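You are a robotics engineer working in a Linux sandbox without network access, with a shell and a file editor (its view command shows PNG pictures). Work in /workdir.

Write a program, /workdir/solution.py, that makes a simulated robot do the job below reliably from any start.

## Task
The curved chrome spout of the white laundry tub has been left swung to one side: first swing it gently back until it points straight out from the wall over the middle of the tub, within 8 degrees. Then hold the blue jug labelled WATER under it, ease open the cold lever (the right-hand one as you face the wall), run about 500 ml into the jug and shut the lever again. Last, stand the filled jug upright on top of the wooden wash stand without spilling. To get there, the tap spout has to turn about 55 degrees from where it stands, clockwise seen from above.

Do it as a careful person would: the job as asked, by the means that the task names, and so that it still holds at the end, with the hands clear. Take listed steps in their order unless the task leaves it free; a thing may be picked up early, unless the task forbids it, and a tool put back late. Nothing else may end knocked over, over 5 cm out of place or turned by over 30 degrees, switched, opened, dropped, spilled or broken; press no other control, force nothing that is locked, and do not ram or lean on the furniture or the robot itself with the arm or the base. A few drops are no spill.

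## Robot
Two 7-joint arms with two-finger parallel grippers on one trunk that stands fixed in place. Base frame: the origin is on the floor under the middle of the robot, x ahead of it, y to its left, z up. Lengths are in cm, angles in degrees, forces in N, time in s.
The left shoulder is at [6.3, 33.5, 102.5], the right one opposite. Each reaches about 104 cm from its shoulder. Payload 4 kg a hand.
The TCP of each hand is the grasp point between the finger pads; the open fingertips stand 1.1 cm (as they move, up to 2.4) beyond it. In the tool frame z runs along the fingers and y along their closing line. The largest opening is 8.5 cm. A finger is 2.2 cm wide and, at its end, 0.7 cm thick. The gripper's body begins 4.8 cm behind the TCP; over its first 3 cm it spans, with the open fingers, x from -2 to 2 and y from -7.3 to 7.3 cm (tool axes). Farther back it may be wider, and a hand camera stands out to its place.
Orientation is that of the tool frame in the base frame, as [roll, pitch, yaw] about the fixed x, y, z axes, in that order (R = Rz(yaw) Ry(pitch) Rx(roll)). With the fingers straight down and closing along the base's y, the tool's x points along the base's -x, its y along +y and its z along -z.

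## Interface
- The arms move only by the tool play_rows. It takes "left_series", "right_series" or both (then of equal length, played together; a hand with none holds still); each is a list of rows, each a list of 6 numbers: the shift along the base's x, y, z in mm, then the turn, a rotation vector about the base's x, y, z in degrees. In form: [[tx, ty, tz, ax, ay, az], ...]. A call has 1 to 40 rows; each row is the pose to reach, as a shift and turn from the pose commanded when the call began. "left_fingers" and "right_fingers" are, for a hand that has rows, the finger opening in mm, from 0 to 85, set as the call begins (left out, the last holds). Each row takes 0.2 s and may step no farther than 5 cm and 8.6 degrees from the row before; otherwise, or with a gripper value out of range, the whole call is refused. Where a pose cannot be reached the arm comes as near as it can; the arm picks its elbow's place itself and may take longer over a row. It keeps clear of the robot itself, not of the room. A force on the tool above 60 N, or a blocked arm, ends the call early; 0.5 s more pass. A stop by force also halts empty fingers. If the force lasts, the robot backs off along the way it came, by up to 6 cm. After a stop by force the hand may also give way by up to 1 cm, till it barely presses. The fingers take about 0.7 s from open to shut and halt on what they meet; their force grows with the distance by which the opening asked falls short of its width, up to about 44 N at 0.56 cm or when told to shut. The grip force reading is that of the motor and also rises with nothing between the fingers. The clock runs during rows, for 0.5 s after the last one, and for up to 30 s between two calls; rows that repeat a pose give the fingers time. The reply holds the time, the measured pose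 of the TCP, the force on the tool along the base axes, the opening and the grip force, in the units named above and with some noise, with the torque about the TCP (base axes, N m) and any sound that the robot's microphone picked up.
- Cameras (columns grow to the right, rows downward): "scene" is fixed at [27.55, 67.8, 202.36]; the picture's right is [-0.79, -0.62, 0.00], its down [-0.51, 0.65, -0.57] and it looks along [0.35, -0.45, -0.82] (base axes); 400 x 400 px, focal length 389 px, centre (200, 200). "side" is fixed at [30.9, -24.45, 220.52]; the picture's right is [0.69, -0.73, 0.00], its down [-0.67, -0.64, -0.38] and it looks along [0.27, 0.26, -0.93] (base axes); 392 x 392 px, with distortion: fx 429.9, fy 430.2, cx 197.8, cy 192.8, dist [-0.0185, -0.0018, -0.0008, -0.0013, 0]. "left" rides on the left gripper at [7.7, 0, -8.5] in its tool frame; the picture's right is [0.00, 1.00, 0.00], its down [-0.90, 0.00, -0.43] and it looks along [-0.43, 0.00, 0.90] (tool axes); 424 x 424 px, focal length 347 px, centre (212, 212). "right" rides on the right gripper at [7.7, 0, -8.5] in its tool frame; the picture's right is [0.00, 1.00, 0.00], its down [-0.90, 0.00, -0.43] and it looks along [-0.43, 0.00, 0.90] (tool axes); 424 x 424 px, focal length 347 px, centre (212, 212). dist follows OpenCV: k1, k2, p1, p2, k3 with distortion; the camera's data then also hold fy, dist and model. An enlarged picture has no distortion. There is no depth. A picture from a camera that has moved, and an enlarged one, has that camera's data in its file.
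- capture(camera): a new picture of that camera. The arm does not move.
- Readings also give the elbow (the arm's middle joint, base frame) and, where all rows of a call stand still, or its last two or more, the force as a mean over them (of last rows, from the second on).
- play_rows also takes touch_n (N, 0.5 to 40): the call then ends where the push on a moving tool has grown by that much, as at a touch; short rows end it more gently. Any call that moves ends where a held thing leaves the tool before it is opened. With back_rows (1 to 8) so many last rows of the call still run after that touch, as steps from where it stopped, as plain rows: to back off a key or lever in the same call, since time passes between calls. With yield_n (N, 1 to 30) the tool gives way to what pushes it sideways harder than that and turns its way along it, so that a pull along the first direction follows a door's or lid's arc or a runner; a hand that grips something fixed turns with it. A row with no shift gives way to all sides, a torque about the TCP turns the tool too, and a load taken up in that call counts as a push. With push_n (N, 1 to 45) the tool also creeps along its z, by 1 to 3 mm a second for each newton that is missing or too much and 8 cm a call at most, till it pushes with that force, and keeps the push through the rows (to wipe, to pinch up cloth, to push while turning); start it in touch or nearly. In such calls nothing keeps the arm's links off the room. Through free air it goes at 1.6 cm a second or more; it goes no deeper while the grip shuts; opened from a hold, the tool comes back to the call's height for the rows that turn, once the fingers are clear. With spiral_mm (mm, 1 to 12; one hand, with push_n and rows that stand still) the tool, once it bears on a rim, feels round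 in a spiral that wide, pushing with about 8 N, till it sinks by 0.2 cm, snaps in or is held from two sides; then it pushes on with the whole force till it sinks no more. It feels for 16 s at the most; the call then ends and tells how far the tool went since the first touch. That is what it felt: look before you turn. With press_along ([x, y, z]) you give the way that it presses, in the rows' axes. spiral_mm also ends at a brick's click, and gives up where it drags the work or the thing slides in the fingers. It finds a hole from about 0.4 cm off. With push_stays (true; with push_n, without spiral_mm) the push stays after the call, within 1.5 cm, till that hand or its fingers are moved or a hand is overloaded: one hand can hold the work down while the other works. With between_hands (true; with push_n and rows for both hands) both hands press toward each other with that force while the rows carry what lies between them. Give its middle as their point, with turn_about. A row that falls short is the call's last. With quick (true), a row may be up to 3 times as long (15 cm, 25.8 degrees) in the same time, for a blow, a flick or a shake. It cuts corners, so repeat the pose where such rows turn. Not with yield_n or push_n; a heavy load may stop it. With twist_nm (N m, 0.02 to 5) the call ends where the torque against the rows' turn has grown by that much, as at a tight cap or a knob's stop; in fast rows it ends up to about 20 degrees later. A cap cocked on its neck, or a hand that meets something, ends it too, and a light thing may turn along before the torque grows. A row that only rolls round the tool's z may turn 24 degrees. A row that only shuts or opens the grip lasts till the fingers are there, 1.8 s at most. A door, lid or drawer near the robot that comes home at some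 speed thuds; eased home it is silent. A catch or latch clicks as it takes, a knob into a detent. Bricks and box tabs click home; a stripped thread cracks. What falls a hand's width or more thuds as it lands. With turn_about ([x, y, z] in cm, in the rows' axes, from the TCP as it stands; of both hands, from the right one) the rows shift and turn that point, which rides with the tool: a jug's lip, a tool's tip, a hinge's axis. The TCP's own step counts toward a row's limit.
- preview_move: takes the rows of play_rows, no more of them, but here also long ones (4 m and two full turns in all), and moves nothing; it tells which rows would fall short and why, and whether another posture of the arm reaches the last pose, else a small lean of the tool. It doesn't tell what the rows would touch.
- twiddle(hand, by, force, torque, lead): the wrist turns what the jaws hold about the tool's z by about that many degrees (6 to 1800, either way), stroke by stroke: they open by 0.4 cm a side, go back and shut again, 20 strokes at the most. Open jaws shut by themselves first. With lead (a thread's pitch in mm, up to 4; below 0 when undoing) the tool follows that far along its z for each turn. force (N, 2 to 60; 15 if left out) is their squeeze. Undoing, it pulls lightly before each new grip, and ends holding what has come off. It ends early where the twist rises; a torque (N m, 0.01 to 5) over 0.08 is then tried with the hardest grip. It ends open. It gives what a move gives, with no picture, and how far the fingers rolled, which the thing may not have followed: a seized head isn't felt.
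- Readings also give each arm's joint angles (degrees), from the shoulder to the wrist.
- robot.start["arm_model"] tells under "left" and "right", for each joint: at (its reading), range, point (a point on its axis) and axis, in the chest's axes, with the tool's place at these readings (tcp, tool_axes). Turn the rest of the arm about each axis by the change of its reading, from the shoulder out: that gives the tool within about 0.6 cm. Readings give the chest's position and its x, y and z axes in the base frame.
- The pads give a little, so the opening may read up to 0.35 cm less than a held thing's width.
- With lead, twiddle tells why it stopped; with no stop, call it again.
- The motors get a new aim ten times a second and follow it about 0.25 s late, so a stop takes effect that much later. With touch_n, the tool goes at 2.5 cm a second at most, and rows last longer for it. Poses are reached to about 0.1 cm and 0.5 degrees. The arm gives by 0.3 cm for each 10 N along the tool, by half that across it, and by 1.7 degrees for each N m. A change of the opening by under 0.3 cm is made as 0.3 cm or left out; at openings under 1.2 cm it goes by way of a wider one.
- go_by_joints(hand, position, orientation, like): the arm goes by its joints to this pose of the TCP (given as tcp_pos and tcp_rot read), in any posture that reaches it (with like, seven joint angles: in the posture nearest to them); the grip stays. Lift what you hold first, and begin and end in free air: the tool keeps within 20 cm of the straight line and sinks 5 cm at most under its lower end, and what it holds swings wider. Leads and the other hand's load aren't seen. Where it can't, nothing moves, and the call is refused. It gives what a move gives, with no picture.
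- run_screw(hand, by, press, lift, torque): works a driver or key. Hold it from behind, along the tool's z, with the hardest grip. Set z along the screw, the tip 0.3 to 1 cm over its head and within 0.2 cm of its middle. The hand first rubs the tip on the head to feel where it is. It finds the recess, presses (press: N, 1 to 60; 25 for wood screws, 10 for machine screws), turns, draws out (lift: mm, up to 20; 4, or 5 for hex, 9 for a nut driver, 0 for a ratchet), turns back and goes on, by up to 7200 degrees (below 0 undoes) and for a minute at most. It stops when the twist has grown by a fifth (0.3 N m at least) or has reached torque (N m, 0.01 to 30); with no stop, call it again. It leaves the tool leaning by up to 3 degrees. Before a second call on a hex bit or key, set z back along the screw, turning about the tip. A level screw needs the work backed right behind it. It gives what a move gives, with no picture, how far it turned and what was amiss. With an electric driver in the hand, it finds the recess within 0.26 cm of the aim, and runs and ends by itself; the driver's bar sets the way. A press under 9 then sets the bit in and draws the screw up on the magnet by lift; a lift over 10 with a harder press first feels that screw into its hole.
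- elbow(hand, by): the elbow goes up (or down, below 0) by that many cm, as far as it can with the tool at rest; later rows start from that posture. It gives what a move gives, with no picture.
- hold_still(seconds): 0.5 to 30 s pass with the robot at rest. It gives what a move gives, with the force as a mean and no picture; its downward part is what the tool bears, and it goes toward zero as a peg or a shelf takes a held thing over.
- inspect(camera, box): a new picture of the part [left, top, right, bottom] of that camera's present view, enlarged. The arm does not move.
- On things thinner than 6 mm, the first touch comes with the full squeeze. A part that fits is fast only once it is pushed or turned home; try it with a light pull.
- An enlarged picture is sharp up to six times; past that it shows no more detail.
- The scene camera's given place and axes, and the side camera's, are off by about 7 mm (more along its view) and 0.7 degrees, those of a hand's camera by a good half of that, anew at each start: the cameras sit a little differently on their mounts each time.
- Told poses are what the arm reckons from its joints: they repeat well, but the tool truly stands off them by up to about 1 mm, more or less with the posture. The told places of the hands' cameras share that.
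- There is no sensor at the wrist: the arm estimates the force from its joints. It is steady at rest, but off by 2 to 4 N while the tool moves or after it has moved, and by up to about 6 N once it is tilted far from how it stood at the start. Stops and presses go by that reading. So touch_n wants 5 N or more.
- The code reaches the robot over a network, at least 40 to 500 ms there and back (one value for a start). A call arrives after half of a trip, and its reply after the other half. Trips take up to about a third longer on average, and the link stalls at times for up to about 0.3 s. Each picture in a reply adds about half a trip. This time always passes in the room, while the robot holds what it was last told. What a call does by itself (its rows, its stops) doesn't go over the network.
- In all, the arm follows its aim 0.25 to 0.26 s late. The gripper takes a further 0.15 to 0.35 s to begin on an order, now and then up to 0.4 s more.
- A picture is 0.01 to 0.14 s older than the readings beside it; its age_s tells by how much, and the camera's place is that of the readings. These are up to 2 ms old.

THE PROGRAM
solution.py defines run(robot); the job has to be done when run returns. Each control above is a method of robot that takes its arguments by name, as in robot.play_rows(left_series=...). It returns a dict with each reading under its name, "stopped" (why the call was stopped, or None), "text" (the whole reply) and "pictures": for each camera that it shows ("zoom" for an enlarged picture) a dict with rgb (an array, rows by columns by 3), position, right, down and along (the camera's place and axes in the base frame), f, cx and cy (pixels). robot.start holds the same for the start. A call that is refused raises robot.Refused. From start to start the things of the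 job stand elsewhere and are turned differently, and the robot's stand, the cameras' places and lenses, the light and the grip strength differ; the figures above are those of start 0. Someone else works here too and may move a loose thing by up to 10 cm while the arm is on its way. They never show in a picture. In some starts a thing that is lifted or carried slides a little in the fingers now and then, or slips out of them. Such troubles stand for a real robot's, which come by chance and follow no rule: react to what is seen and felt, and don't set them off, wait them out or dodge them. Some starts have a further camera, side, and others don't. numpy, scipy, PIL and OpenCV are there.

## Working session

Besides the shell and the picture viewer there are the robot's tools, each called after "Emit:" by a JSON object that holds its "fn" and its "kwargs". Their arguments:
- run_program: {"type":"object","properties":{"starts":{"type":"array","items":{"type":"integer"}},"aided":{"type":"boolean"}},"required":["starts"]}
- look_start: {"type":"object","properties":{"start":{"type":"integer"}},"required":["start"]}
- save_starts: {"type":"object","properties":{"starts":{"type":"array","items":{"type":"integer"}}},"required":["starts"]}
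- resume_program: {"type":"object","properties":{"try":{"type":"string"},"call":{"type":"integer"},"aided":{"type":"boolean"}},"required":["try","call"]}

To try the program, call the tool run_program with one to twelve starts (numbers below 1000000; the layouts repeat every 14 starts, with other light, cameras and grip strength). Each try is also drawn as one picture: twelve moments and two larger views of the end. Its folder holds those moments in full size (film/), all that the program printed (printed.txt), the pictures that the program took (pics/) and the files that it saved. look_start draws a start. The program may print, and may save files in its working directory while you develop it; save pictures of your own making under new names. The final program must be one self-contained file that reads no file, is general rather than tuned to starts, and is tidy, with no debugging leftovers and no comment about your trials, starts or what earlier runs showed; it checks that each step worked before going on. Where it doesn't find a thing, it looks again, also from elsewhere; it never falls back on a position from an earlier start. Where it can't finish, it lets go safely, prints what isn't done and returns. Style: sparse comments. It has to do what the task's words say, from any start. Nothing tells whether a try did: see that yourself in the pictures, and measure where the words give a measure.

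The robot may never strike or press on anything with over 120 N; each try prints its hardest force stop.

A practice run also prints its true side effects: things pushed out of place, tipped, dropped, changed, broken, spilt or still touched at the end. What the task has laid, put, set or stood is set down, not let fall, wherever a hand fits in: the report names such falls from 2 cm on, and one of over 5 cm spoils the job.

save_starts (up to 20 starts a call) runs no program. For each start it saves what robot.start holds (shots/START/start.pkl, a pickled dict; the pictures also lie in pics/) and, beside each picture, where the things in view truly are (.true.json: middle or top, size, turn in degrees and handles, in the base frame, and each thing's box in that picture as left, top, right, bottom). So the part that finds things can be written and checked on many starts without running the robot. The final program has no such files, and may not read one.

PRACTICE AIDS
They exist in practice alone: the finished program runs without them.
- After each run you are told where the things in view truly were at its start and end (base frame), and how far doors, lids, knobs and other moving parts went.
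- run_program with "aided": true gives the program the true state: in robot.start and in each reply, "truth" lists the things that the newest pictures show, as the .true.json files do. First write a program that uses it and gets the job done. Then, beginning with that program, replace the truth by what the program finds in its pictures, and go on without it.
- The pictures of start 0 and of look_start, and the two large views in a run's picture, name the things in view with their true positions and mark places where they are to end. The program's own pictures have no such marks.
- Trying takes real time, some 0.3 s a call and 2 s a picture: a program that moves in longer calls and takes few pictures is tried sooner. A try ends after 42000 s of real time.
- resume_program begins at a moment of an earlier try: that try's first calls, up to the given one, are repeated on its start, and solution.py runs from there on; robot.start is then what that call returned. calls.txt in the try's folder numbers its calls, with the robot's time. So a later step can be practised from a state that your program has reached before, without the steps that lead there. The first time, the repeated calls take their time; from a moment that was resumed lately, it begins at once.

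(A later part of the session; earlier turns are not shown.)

View /workdir/v/all_scene0.png

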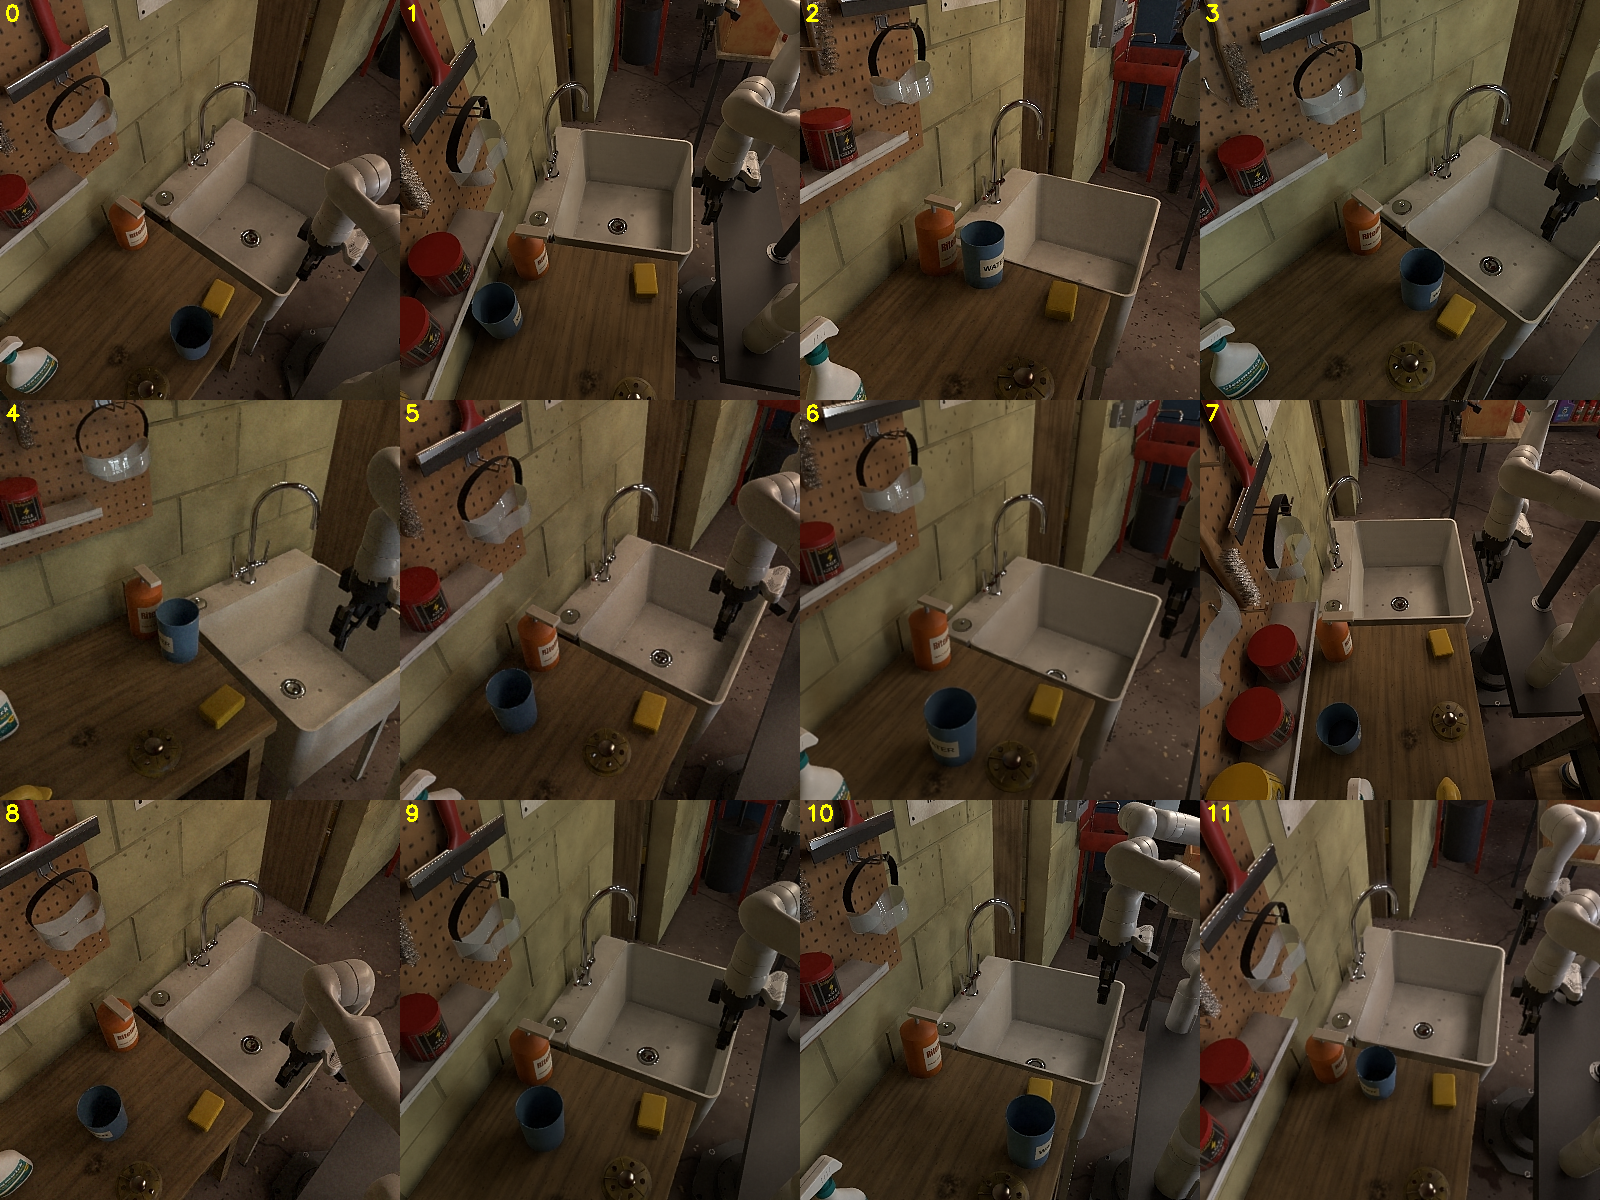

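View /workdir/v/all_scene1.png

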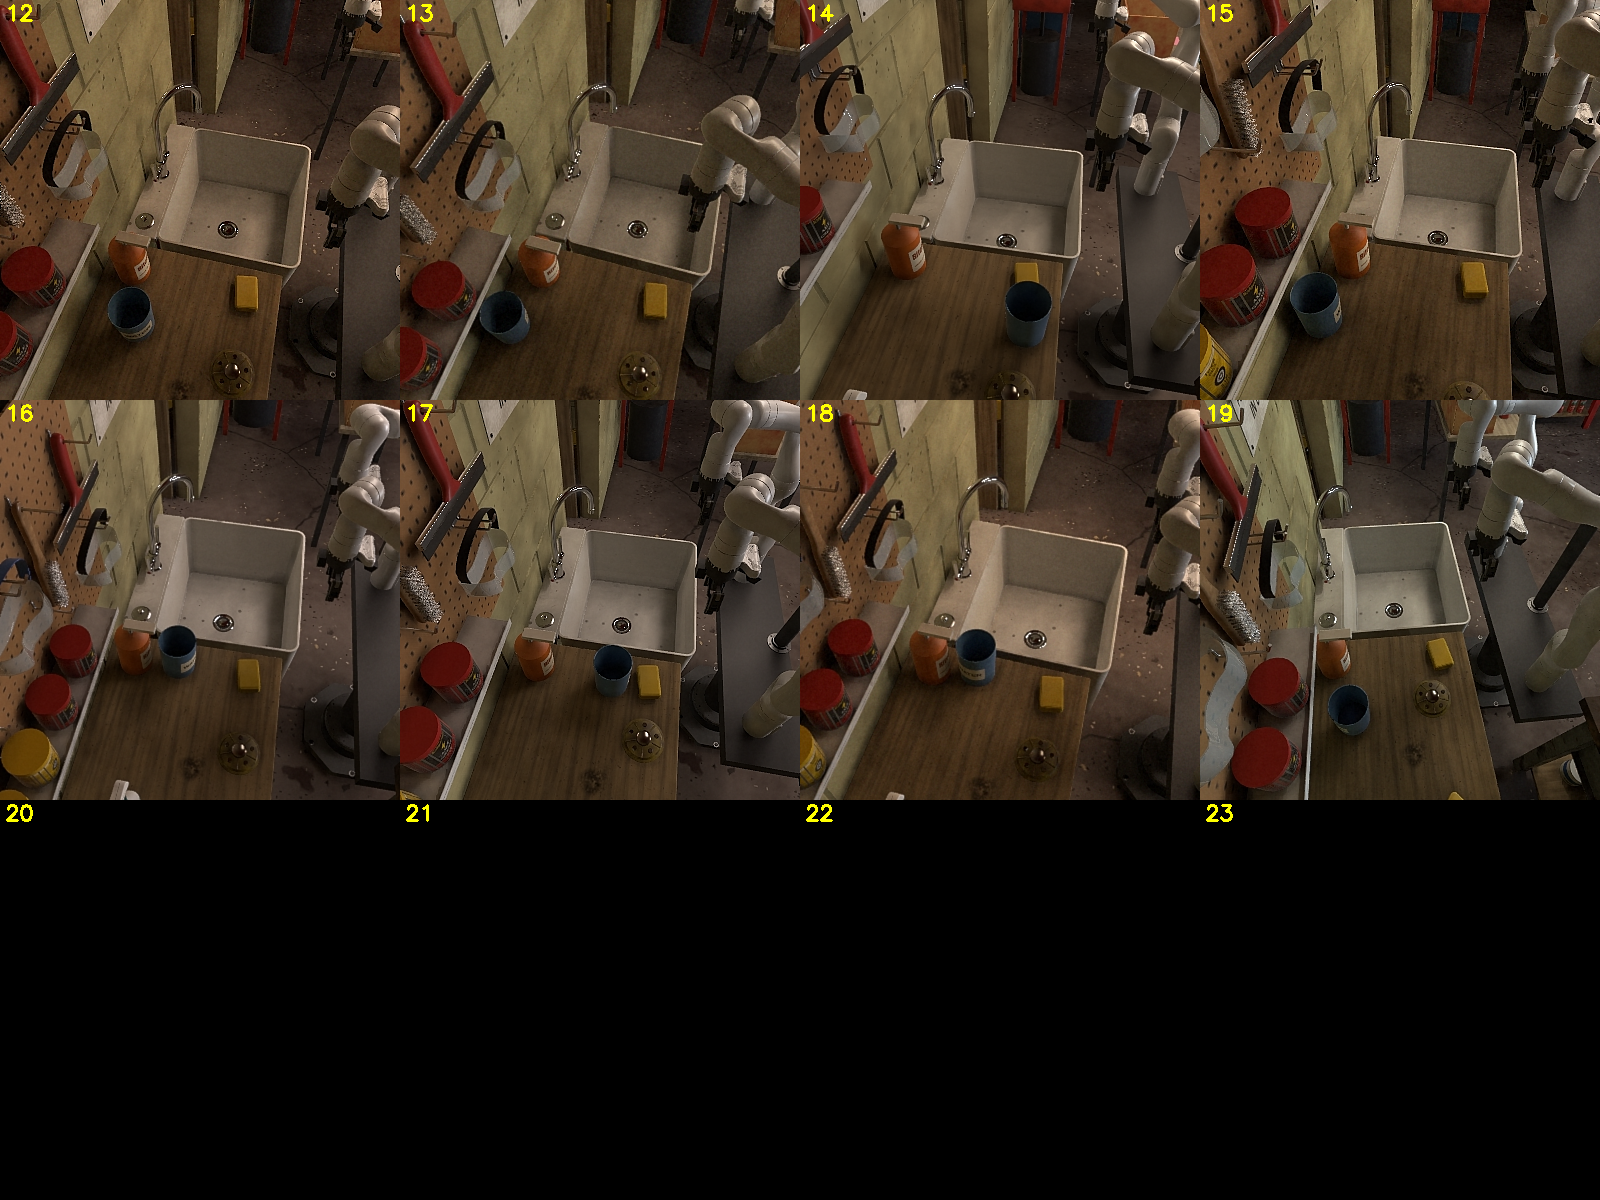

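View /workdir/v/all_side0.png

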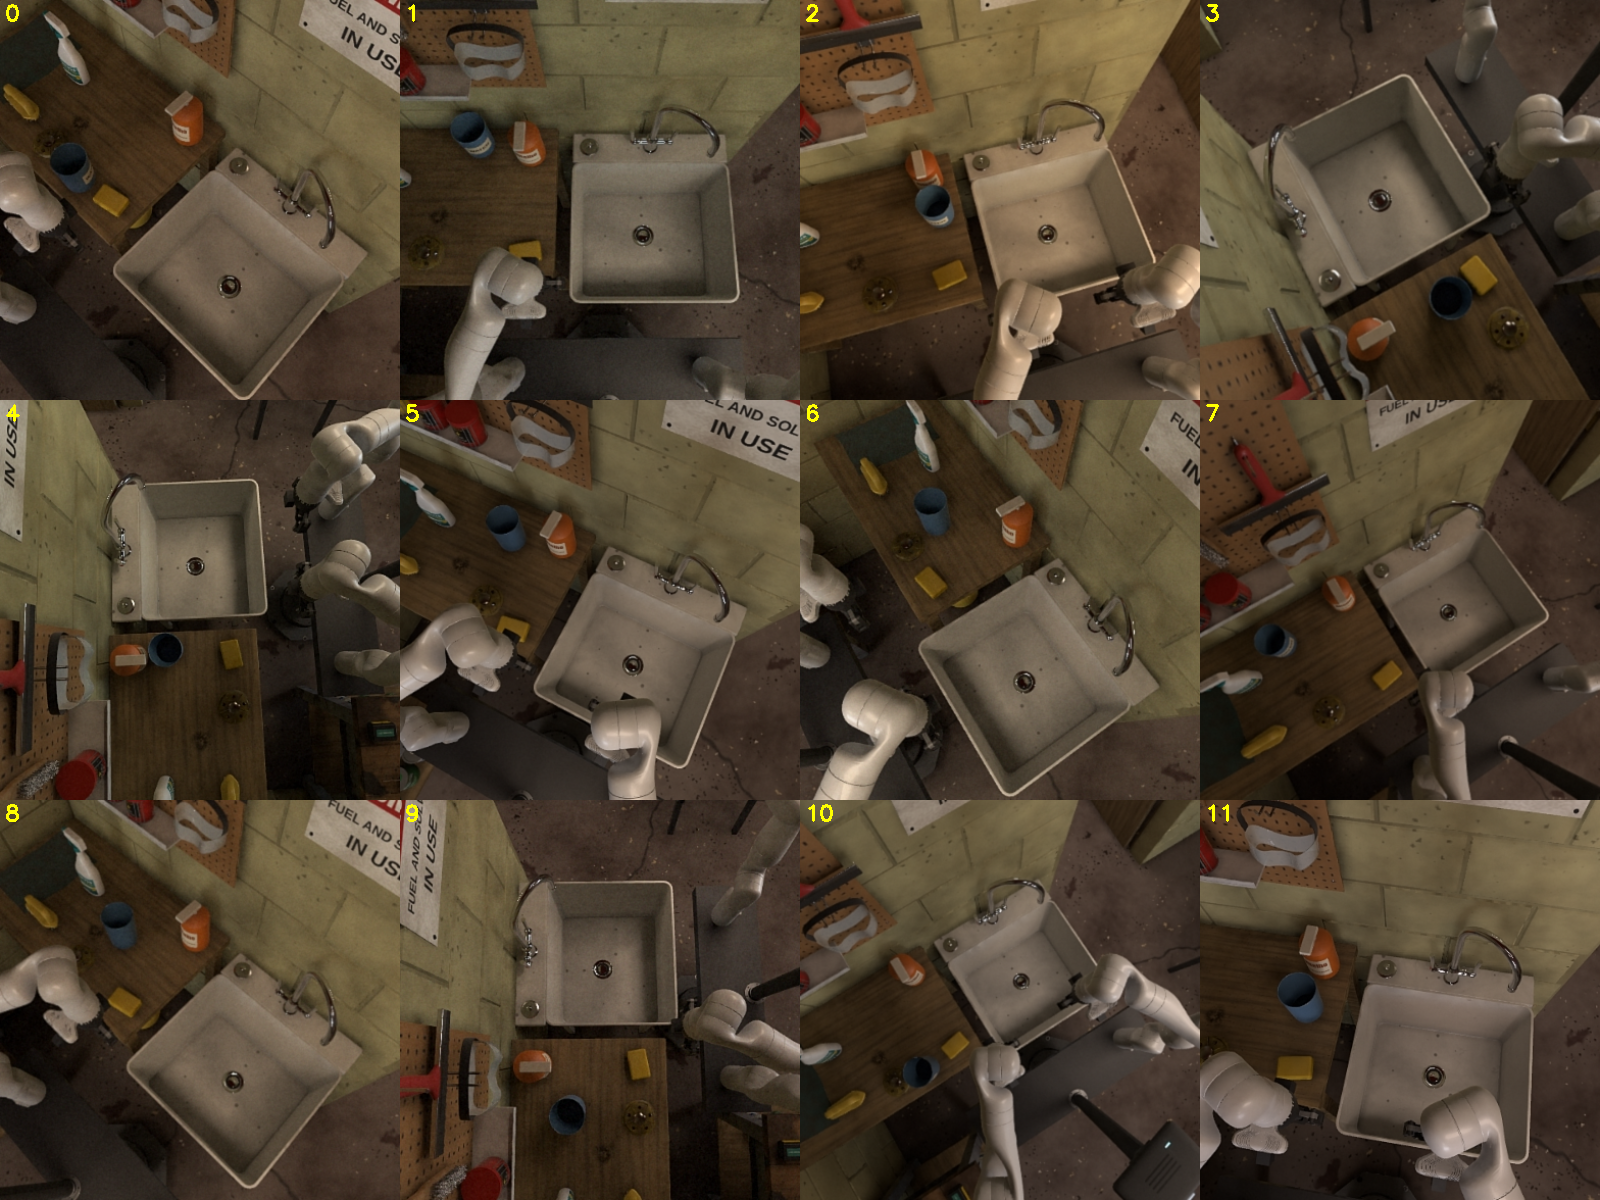

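View /workdir/v/all_side1.png

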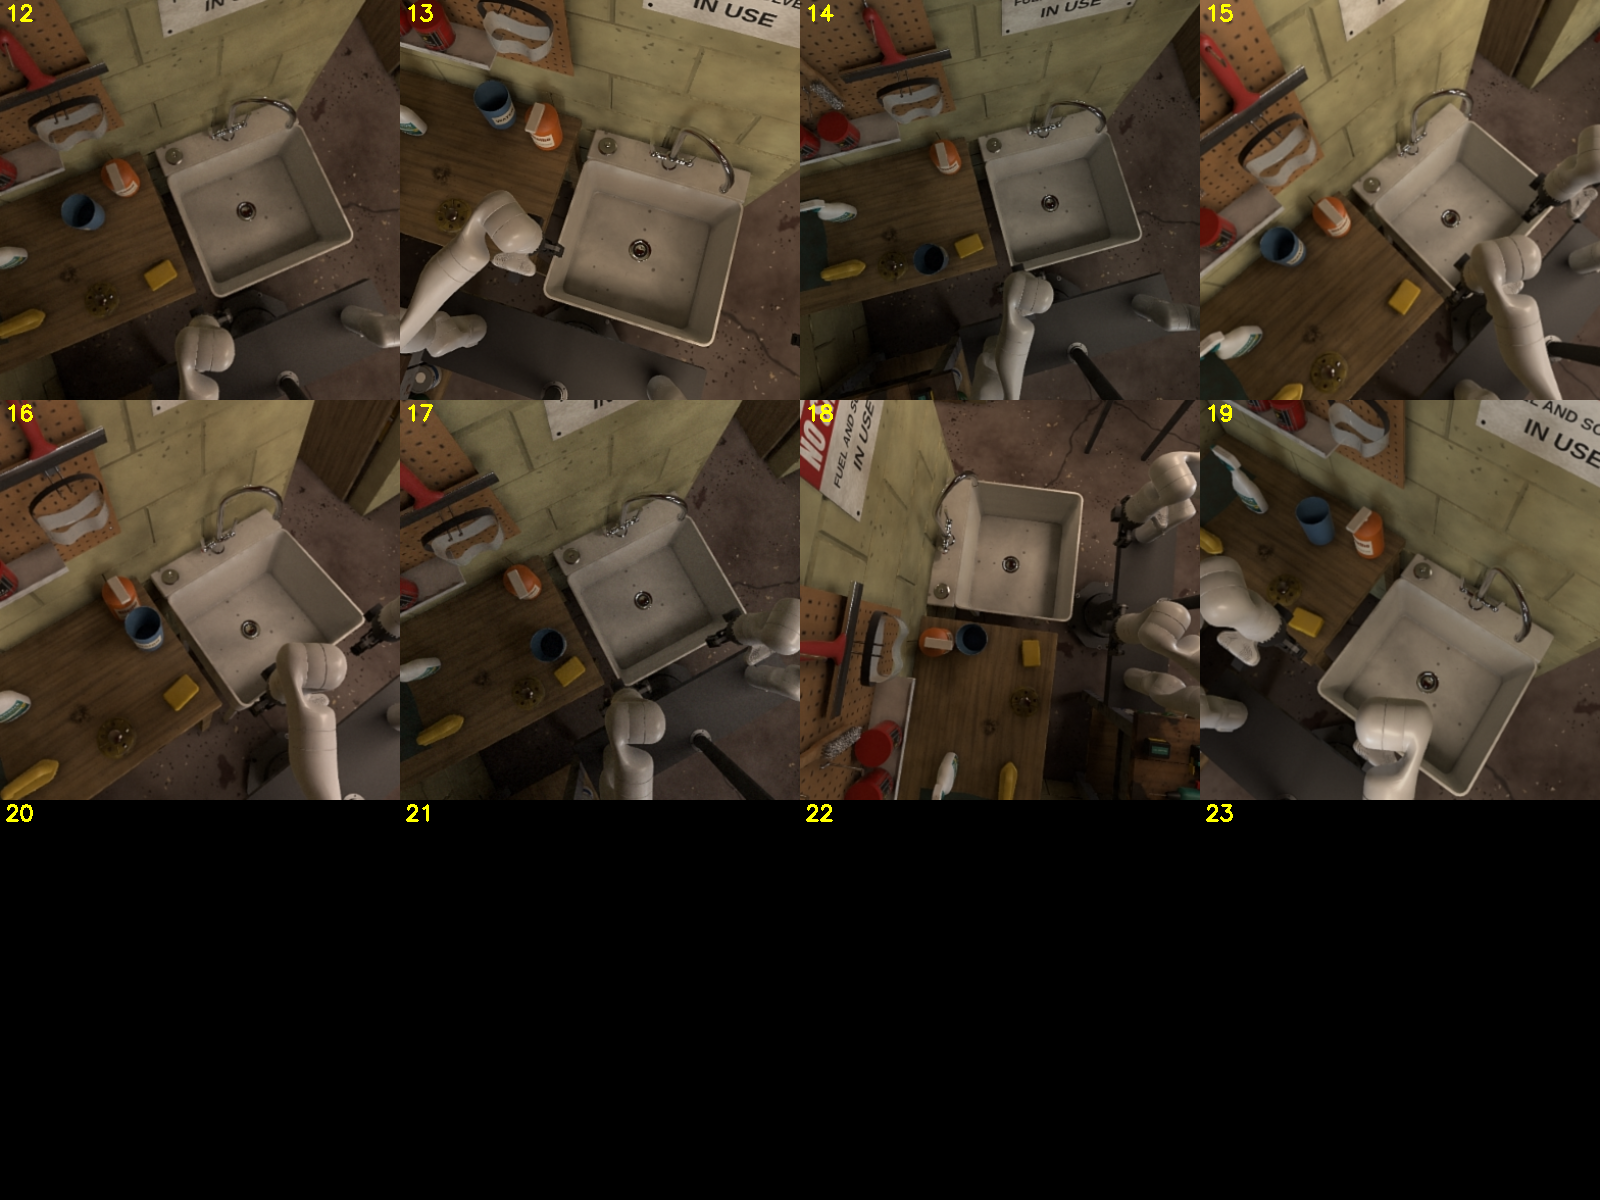

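```bash
cd /workdir; cat > dev/lib0.py <<'E'
import numpy as np, pickle
from scipy.spatial.transform import Rotation as Rot

def rpy(a): return Rot.from_euler('xyz', a, degrees=True).as_matrix()
def unit(v): v=np.asarray(v,float); return v/np.linalg.norm(v)
def frame(z, xhint):
    z=unit(z); x=np.asarray(xhint,float); x=unit(x-z*(x@z)); return np.column_stack([x,np.cross(z,x),z])
def heading(yaw, down):
    y,d=np.radians([yaw,down]); return np.array([np.cos(y)*np.cos(d),np.sin(y)*np.cos(d),-np.sin(d)])
def toolR(yaw, down, roll=0):
    return frame(heading(yaw,down),heading(yaw,down-90))@Rot.from_euler('z',roll,degrees=True).as_matrix()
def proj(pic,P):
    d=np.atleast_2d(P)-pic['position']; z=d@pic['along']
    return np.stack([pic['cx']+pic['f']*(d@pic['right'])/z, pic['cy']+pic['f']*(d@pic['down'])/z],-1)
def thing(r,name):
    t=r['truth']
    if isinstance(t,dict): t=t['things']
    for a in t:
        if a['name']==name: return a
class Bot:
    def __init__(s,robot):
        s.r=robot; s.last=dict(robot.start); s.pics={}
    def upd(s,r): s.last.update(r); return r
    def pose(s,h): return np.array(s.last[h+'_tcp_pos'],float), rpy(s.last[h+'_tcp_rot'])
    def rows(s,h,way,step=4,turn=7):
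        p,R=s.pose(h); out=[]
        for q,S in way:
            q=np.asarray(q,float); rv=Rot.from_matrix(S@R.T).as_rotvec()
            n=int(max(1,np.ceil(np.linalg.norm(q-p)/step),np.ceil(np.degrees(np.linalg.norm(rv))/turn)))
            out+=[(p+(q-p)*k/n, Rot.from_rotvec(rv*k/n).as_matrix()@R) for k in range(1,n+1)]
            p,R=q,S
        return out
    def go(s,h,way,step=4,turn=7,fingers=None,**kw):
        poses=s.rows(h,way,step,turn)
        for i in range(0,len(poses),40):
            p,R=s.pose(h)
            a={h+'_series':[[*map(float,(q-p)*10),*map(float,Rot.from_matrix(S@R.T).as_rotvec(degrees=True))] for q,S in poses[i:i+40]]}
            if fingers is not None: a[h+'_fingers']=fingers
            r=s.upd(s.r.play_rows(**a,**kw))
            if r['stopped']: break
        print('go',h,'t',r['time'],r[h+'_tcp_pos'],'want',np.round(way[-1][0],1),'F',r[h+'_force'],'T',r[h+'_torque'],'open',r[h+'_opening'],r[h+'_grasp_force'],'J',r[h+'_joint angles'],r['stopped'],list(r['pictures']))
        return r
    def cap(s,cam,name):
        r=s.r.capture(camera=cam); s.pics[name]=r['pictures'][cam]; return s.pics[name]
    def zoom(s,cam,pic,P,half,name):
        u,v=proj(pic,P)[0]; h=half*pic['f']/((P-pic['position'])@pic['along']); H,W=pic['rgb'].shape[:2]
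        h=min(h,W/2); u=np.clip(u,h,W-h); v=np.clip(v,h,H-h)
        r=s.r.inspect(camera=cam,box=[int(u-h),int(v-h),int(u+h),int(v+h)]); s.pics[name]=r['pictures']['zoom']; return s.pics[name]
    def save(s): pickle.dump(s.pics,open('pics.pkl','wb'))
E
cat > dev/e1.py <<'E'
def run(robot):
    b=Bot(robot); print(robot.start['truth'])
    P=np.array(thing(robot.start,'tap spout')['pivot']); J=np.array(thing(robot.start,'water jug')['centre'])
    for c in ['scene','side']:
        b.zoom(c,robot.start['pictures'][c],P+[0,0,4],11,c+'_tap')
    b.zoom('scene',robot.start['pictures']['scene'],J,11,'scene_jug')
    R=toolR(0,90)
    p,R0=b.pose('right')
    r=b.go('right',[(p+[5,0,5],toolR(90,90)),(p+[8,0,5],toolR(0,90))])
    print(r['text'])
    r=b.go('right',[(P+[-30,0,15],toolR(0,10))])
    print(r['text'])
    pic=b.cap('right','r1'); b.zoom('right',pic,P+[0,0,4],10,'r1z')
    r=b.go('right',[(P+[-25,-22,8],toolR(40,0))])
    pic=b.cap('right','r2'); b.zoom('right',pic,P+[0,0,4],10,'r2z')
    r=b.go('right',[(P+[-45,-10,20],toolR(5,-15))])
    pic=b.cap('right','r3'); 
    r=b.go('left',[(np.array([35,35,125.]),toolR(-90,90)),(np.array([40,40,125.]),toolR(0,90)),(np.array([42,40,122.]),toolR(0,-10))])
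    pic=b.cap('left','l1')
    for i in range(5):
        r=robot.hold_still(seconds=0.5); print(r['time'],r['left_force'],r['left_torque'])
    print(r['text'])
    b.save()
E
cat dev/lib0.py dev/e1.py > solution.py
```

```text
(no output)
```

Emit:
{"fn": "run_program", "kwargs": {"starts": [0], "aided": true}}

```text
start 0: the program crashed; ended at 14 s after 14 calls; force stops 0; side effects: none; picture: runs/002_start0/film.png
truly, at the start (base frame, cm): tap spout middle [83.7, -16.4, 113.0], turned to 55.0 degrees (shut 0.0, open 60.0); water jug middle [47.5, 45.8, 97.0], turned 43.0 degrees; wash stand top [66.0, 43.0, 90.0], turned -90.0 degrees; wash sponge middle [49.0, 32.0, 91.8]
truly, at the end (base frame, cm): tap spout middle [83.7, -16.4, 113.0], turned to 55.0 degrees (shut 0.0, open 60.0); water jug middle [47.5, 45.8, 97.0], turned 43.0 degrees; wash stand top [66.0, 43.0, 90.0], turned -90.0 degrees; wash sponge middle [49.0, 32.0, 91.8]; muddy hub cover middle [49.0, 62.9, 91.6], turned -90.0 degrees; hand cleaner pump middle [81.1, 32.0, 110.6], slid to -0.0 (shut 0.0, open 2.2)
truly, parts that move: tap spout turns from 0 (shut) to 60 (open) degrees: 55 at the start, 55 to 55 on the way, 55 at the end; hand cleaner pump slides from 0 (shut) to 22 (open) mm: -0 at the start, -0 to -0 on the way, -0 at the end
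ch, approached as far as the arm can: row 8 (row 8: joint 6, 7 at its end (1 is at the shoulder); short by 0.3 cm and 3.0 degrees)
right joints allow a turn about the tool's z of: [0.0, -360.0]
chest position: [0.01, -0.01, 102.46]
chest axes: [[1.0, 0.0001, -0.0001], [-0.0001, 1.0, 0.0], [0.0001, 0.0, 1.0]]
go right t 3.5 [36.35, -54.63, 125.2] want [ 58.2 -10.  110. ] F [2.1, -0.5, 0.3] T [0.1, 0.33, -0.17] open 8.52 0.1 J [10.3, 19.2, 77.8, 57.0, -21.3, 117.1, -175.7] None []
time: 3.5
left_tcp_pos: [31.46, 20.54, 120.29]
left_tcp_rot: [179.9, -0.1, 179.9]
left_force: [-0.4, 0.2, 0.0]
left_torque: [-0.05, -0.04, -0.03]
left_opening: 8.52
left_grasp_force: 0.0
left_joint angles: [32.9, -3.3, 6.5, 80.9, 0.4, 102.5, 153.8]
left_elbow: [4.3, 34.69, 144.52]
right_tcp_pos: [36.35, -54.63, 125.2]
right_tcp_rot: [179.9, 0.1, 127.6]
right_force: [2.1, -0.5, 0.3]
right_torque: [0.1, 0.33, -0.17]
right_opening: 8.52
right_grasp_force: 0.1
right_joint angles: [10.3, 19.2, 77.8, 57.0, -21.3, 117.1, -175.7]
right_elbow: [20.41, -31.4, 142.0]
right hand out of reach, approached as far as the arm can: row 1 (row 1: joint 6, 7 at its end (1 is at the shoulder); short by 2.3 cm and 6.0 degrees)
right joints allow a turn about the tool's z of: [0.0, -360.0]
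chest position: [-0.0, -0.01, 102.46]
chest axes: [[1.0, 0.0, 0.0], [0.0, 1.0, 0.0], [0.0, 0.0, 1.0]]
go right t 4.5 [36.35, -54.63, 125.21] want [ 63.2 -32.  103. ] F [2.0, -0.6, 0.4] T [0.1, 0.32, -0.17] open 8.52 0.1 J [10.3, 19.2, 77.8, 57.0, -21.3, 117.1, -175.7] None []
go right t 5.4 [36.4, -54.47, 125.2] want [ 43.2 -20.  115. ] F [1.6, 0.6, 0.5] T [-0.02, 0.25, -0.14] open 8.52 0.1 J [10.9, 19.6, 79.8, 57.2, -22.5, 117.4, -175.4] None []
Traceback (most recent call last):
  File "solution.py", line 67, in run
    r=b.go('left',[(np.array([35,35,125.]),toolR(-90,90)),(np.array([40,40,125.]),toolR(0,90)),(np.array([42,40,122.]),toolR(0,-10))])
  File "solution.py", line 39, in go
    r=s.upd(s.r.play_rows(**a,**kw))
            ~~~~~~~~~~~~~^^^^^^^^^^
Refused: row 1 steps farther than a row can; nothing moved
```

```bash
cd /workdir; ls -R runs/002_start0; cat runs/002_start0/calls.txt; sed -i 's/(p+\[5,0,5\],toolR(90,90)),(p+\[8,0,5\],toolR(0,90))/(p+[5,0,0],toolR(-90,90)),(p+[8,0,0],toolR(0,90))/; s/np.array(\[35,35,125.\]),toolR(-90,90)),(np.array(\[40,40,125.\]),toolR(0,90)),(np.array(\[42,40,122.\]),toolR(0,-10))/np.array([35,35,120.]),toolR(90,90)),(np.array([40,40,120.]),toolR(0,90)),(np.array([52,40,132.]),toolR(0,0))/; s/P+\[-45,-10,20\],toolR(5,-15)/P+[-35,-10,25],toolR(5,0)/' dev/e1.py; cat dev/lib0.py dev/e1.py > solution.py
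```

```text
runs/002_start0:
calls.txt
film
film.png
pics
printed.txt
solution.py

runs/002_start0/film:
00_0s.png
01_0s.png
02_5s.png
03_5s.png
04_5s.png
05_5s.png
06_14s.png
07_14s.png
08_14s.png
09_14s.png
10_14s.png
11_14s.png

runs/002_start0/pics:
000_left.json
000_left.png
000_right.json
000_right.png
000_scene.json
000_scene.png
000_side.json
000_side.png
001_zoom.json
001_zoom.png
002_zoom.json
002_zoom.png
003_zoom.json
003_zoom.png
006_right.json
006_right.png
007_zoom.json
007_zoom.png
009_right.json
009_right.png
010_zoom.json
010_zoom.png
013_right.json
013_right.png
1 0.1 s inspect
2 0.1 s inspect
3 0.2 s inspect
4 2.8 s play_rows
5 3.5 s play_rows
6 3.6 s capture
7 3.7 s inspect
8 4.5 s play_rows
9 4.5 s capture
10 4.6 s inspect
11 5.4 s play_rows
12 5.4 s capture
13 14.1 s play_rows
```

Emit:
{"fn": "run_program", "kwargs": {"starts": [0], "aided": true}}

```text
start 0: the program ran to its end; ended at 26 s after 19 calls; force stops 0; side effects: none; picture: runs/003_start0/film.png
truly, at the start (base frame, cm): tap spout middle [83.7, -16.4, 113.0], turned to 55.0 degrees (shut 0.0, open 60.0); water jug middle [47.5, 45.8, 97.0], turned 43.0 degrees; wash stand top [66.0, 43.0, 90.0], turned -90.0 degrees; wash sponge middle [49.0, 32.0, 91.8]
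truly, at the end (base frame, cm): tap spout middle [83.7, -16.4, 113.0], turned to 55.0 degrees (shut 0.0, open 60.0); water jug middle [47.5, 45.8, 97.0], turned 43.0 degrees; wash stand top [66.0, 43.0, 90.0], turned -90.0 degrees; wash sponge middle [49.0, 32.0, 91.8]; cold tap middle [88.2, -16.4, 93.1], turned to -0.0 degrees (shut 0.0, open 85.0)
truly, parts that move: tap spout turns from 0 (shut) to 60 (open) degrees: 55 at the start, 55 to 55 on the way, 55 at the end; hot tap turns from 0 (shut) to 85 (open) degrees: 0 at the start, 0 to 0 on the way, 0 at the end; cold tap turns from 0 (shut) to 85 (open) degrees: -0 at the start, -0 to -0 on the way, -0 at the end
0.0, -0.01, 102.46]
chest axes: [[1.0, 0.0, 0.0], [0.0, 1.0, 0.0], [0.0, 0.0, 1.0]]
go right t 10.3 [58.16, -10.01, 110.03] want [ 58.2 -10.  110. ] F [1.4, -2.3, 0.2] T [-0.3, 0.11, 0.21] open 8.52 0.0 J [-86.3, -39.6, -106.1, 125.1, -28.0, -27.0, -17.3] None []
time: 10.3
left_tcp_pos: [31.46, 20.53, 120.29]
left_tcp_rot: [179.9, -0.1, 179.9]
left_force: [-1.6, 0.3, -2.5]
left_torque: [-0.1, -0.37, 0.0]
left_opening: 8.52
left_grasp_force: 0.0
left_joint angles: [33.0, -3.3, 6.5, 80.9, 0.4, 102.5, 153.8]
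left_elbow: [4.3, 34.69, 144.52]
right_tcp_pos: [58.16, -10.01, 110.03]
right_tcp_rot: [179.7, -79.6, -0.1]
right_force: [1.4, -2.3, 0.2]
right_torque: [-0.3, 0.11, 0.21]
right_opening: 8.52
right_grasp_force: 0.0
right_joint angles: [-86.3, -39.6, -106.1, 125.1, -28.0, -27.0, -17.3]
right_elbow: [2.9, -5.8, 134.52]
right joints allow a turn about the tool's z of: [200.0, 0.0]
chest position: [-0.0, -0.01, 102.46]
chest axes: [[1.0, 0.0, 0.0], [0.0, 1.0, 0.0], [0.0, 0.0, 1.0]]
go right t 13.0 [63.06, -30.75, 103.38] want [ 63.2 -32.  103. ] F [-0.1, 0.0, 2.5] T [-0.49, 0.23, -0.09] open 8.52 0.0 J [-175.5, -54.0, -127.7, 120.8, 55.2, -117.5, -35.2] None []
go right t 15.8 [53.17, -19.96, 120.01] want [ 53.2 -20.  120. ] F [0.5, -1.4, 0.0] T [-0.31, -0.1, -0.04] open 8.52 0.2 J [-77.5, -3.2, -102.3, 140.3, -25.2, -52.6, 12.7] None []
go left t 21.1 [33.59, 29.41, 119.99] want [ 52.  40. 132.] F [-1.4, 0.0, -2.7] T [-0.25, -0.14, 0.0] open 8.52 0.1 J [122.8, -37.6, 52.4, 83.4, 33.0, 117.4, 175.5] None []
22.2 [-1.5, 0.0, -2.5] [-0.23, -0.15, 0.0]
23.3 [-1.4, -0.1, -2.5] [-0.22, -0.15, 0.0]
24.3 [-1.5, 0.1, -2.5] [-0.24, -0.17, -0.01]
25.4 [-1.5, 0.0, -2.5] [-0.23, -0.16, 0.0]
26.4 [-1.5, 0.1, -2.6] [-0.25, -0.16, -0.01]
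time: 26.4
left_tcp_pos: [33.6, 29.45, 119.97]
left_tcp_rot: [-180.0, 0.1, 124.3]
left_force: [-1.5, 0.1, -2.6]
left_mean force: [-1.51, 0.1, -2.43]
left_torque: [-0.25, -0.16, -0.01]
left_opening: 8.52
left_grasp_force: 0.0
left_joint angles: [122.6, -37.6, 52.3, 83.5, 33.0, 117.3, 175.5]
left_elbow: [20.3, 53.9, 136.1]
right_tcp_pos: [53.18, -20.01, 120.02]
right_tcp_rot: [-92.1, -90.0, -82.9]
right_force: [-0.2, -2.9, 1.9]
right_mean force: [-0.41, -2.85, 1.91]
right_torque: [-0.32, 0.29, 0.15]
right_opening: 8.52
right_grasp_force: 0.1
right_joint angles: [-77.7, -3.3, -102.3, 140.4, -24.9, -52.7, 12.4]
right_elbow: [4.1, -30.3, 144.5]
chest position: [-0.0, -0.01, 102.46]
chest axes: [[1.0, 0.0, 0.0], [0.0, 1.0, 0.0], [0.0, 0.0, 1.0]]
```

```bash
cd /workdir; cat > dev/mont.py <<'E'
import sys,pickle,cv2,numpy as np
def mont(ims,names,out,cols=3,size=520,gain=1.0):
    L=[]
    for im,n in zip(ims,names):
        im=cv2.resize(np.clip(im*gain,0,255).astype(np.uint8),(size,size),interpolation=cv2.INTER_CUBIC if im.shape[0]<size else cv2.INTER_AREA)[:,:,::-1].copy()
        cv2.putText(im,str(n),(5,18),0,0.55,(0,255,255),1,cv2.LINE_AA); L.append(im)
    cols=min(cols,len(L))
    while len(L)%cols: L.append(np.zeros_like(L[0]))
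    cv2.imwrite(out,np.vstack([np.hstack(L[i:i+cols]) for i in range(0,len(L),cols)]))
if __name__=='__main__':
    d=pickle.load(open(sys.argv[1]+'/pics.pkl','rb'))
    cols,size=int(sys.argv[2]),int(sys.argv[3])
    ks=sys.argv[4:] or list(d)
    print([(k,d[k]['rgb'].shape) for k in ks])
    mont([d[k]['rgb'] for k in ks],ks,'v/m.png',cols,size,1.3)
E
python3 dev/mont.py runs/003_start0 3 520
```

```text
[('scene_tap', (400, 400, 3)), ('side_tap', (392, 392, 3)), ('scene_jug', (400, 400, 3)), ('r1', (424, 424, 3)), ('r1z', (424, 424, 3)), ('r2', (424, 424, 3)), ('r2z', (424, 424, 3)), ('r3', (424, 424, 3)), ('l1', (424, 424, 3))]
```

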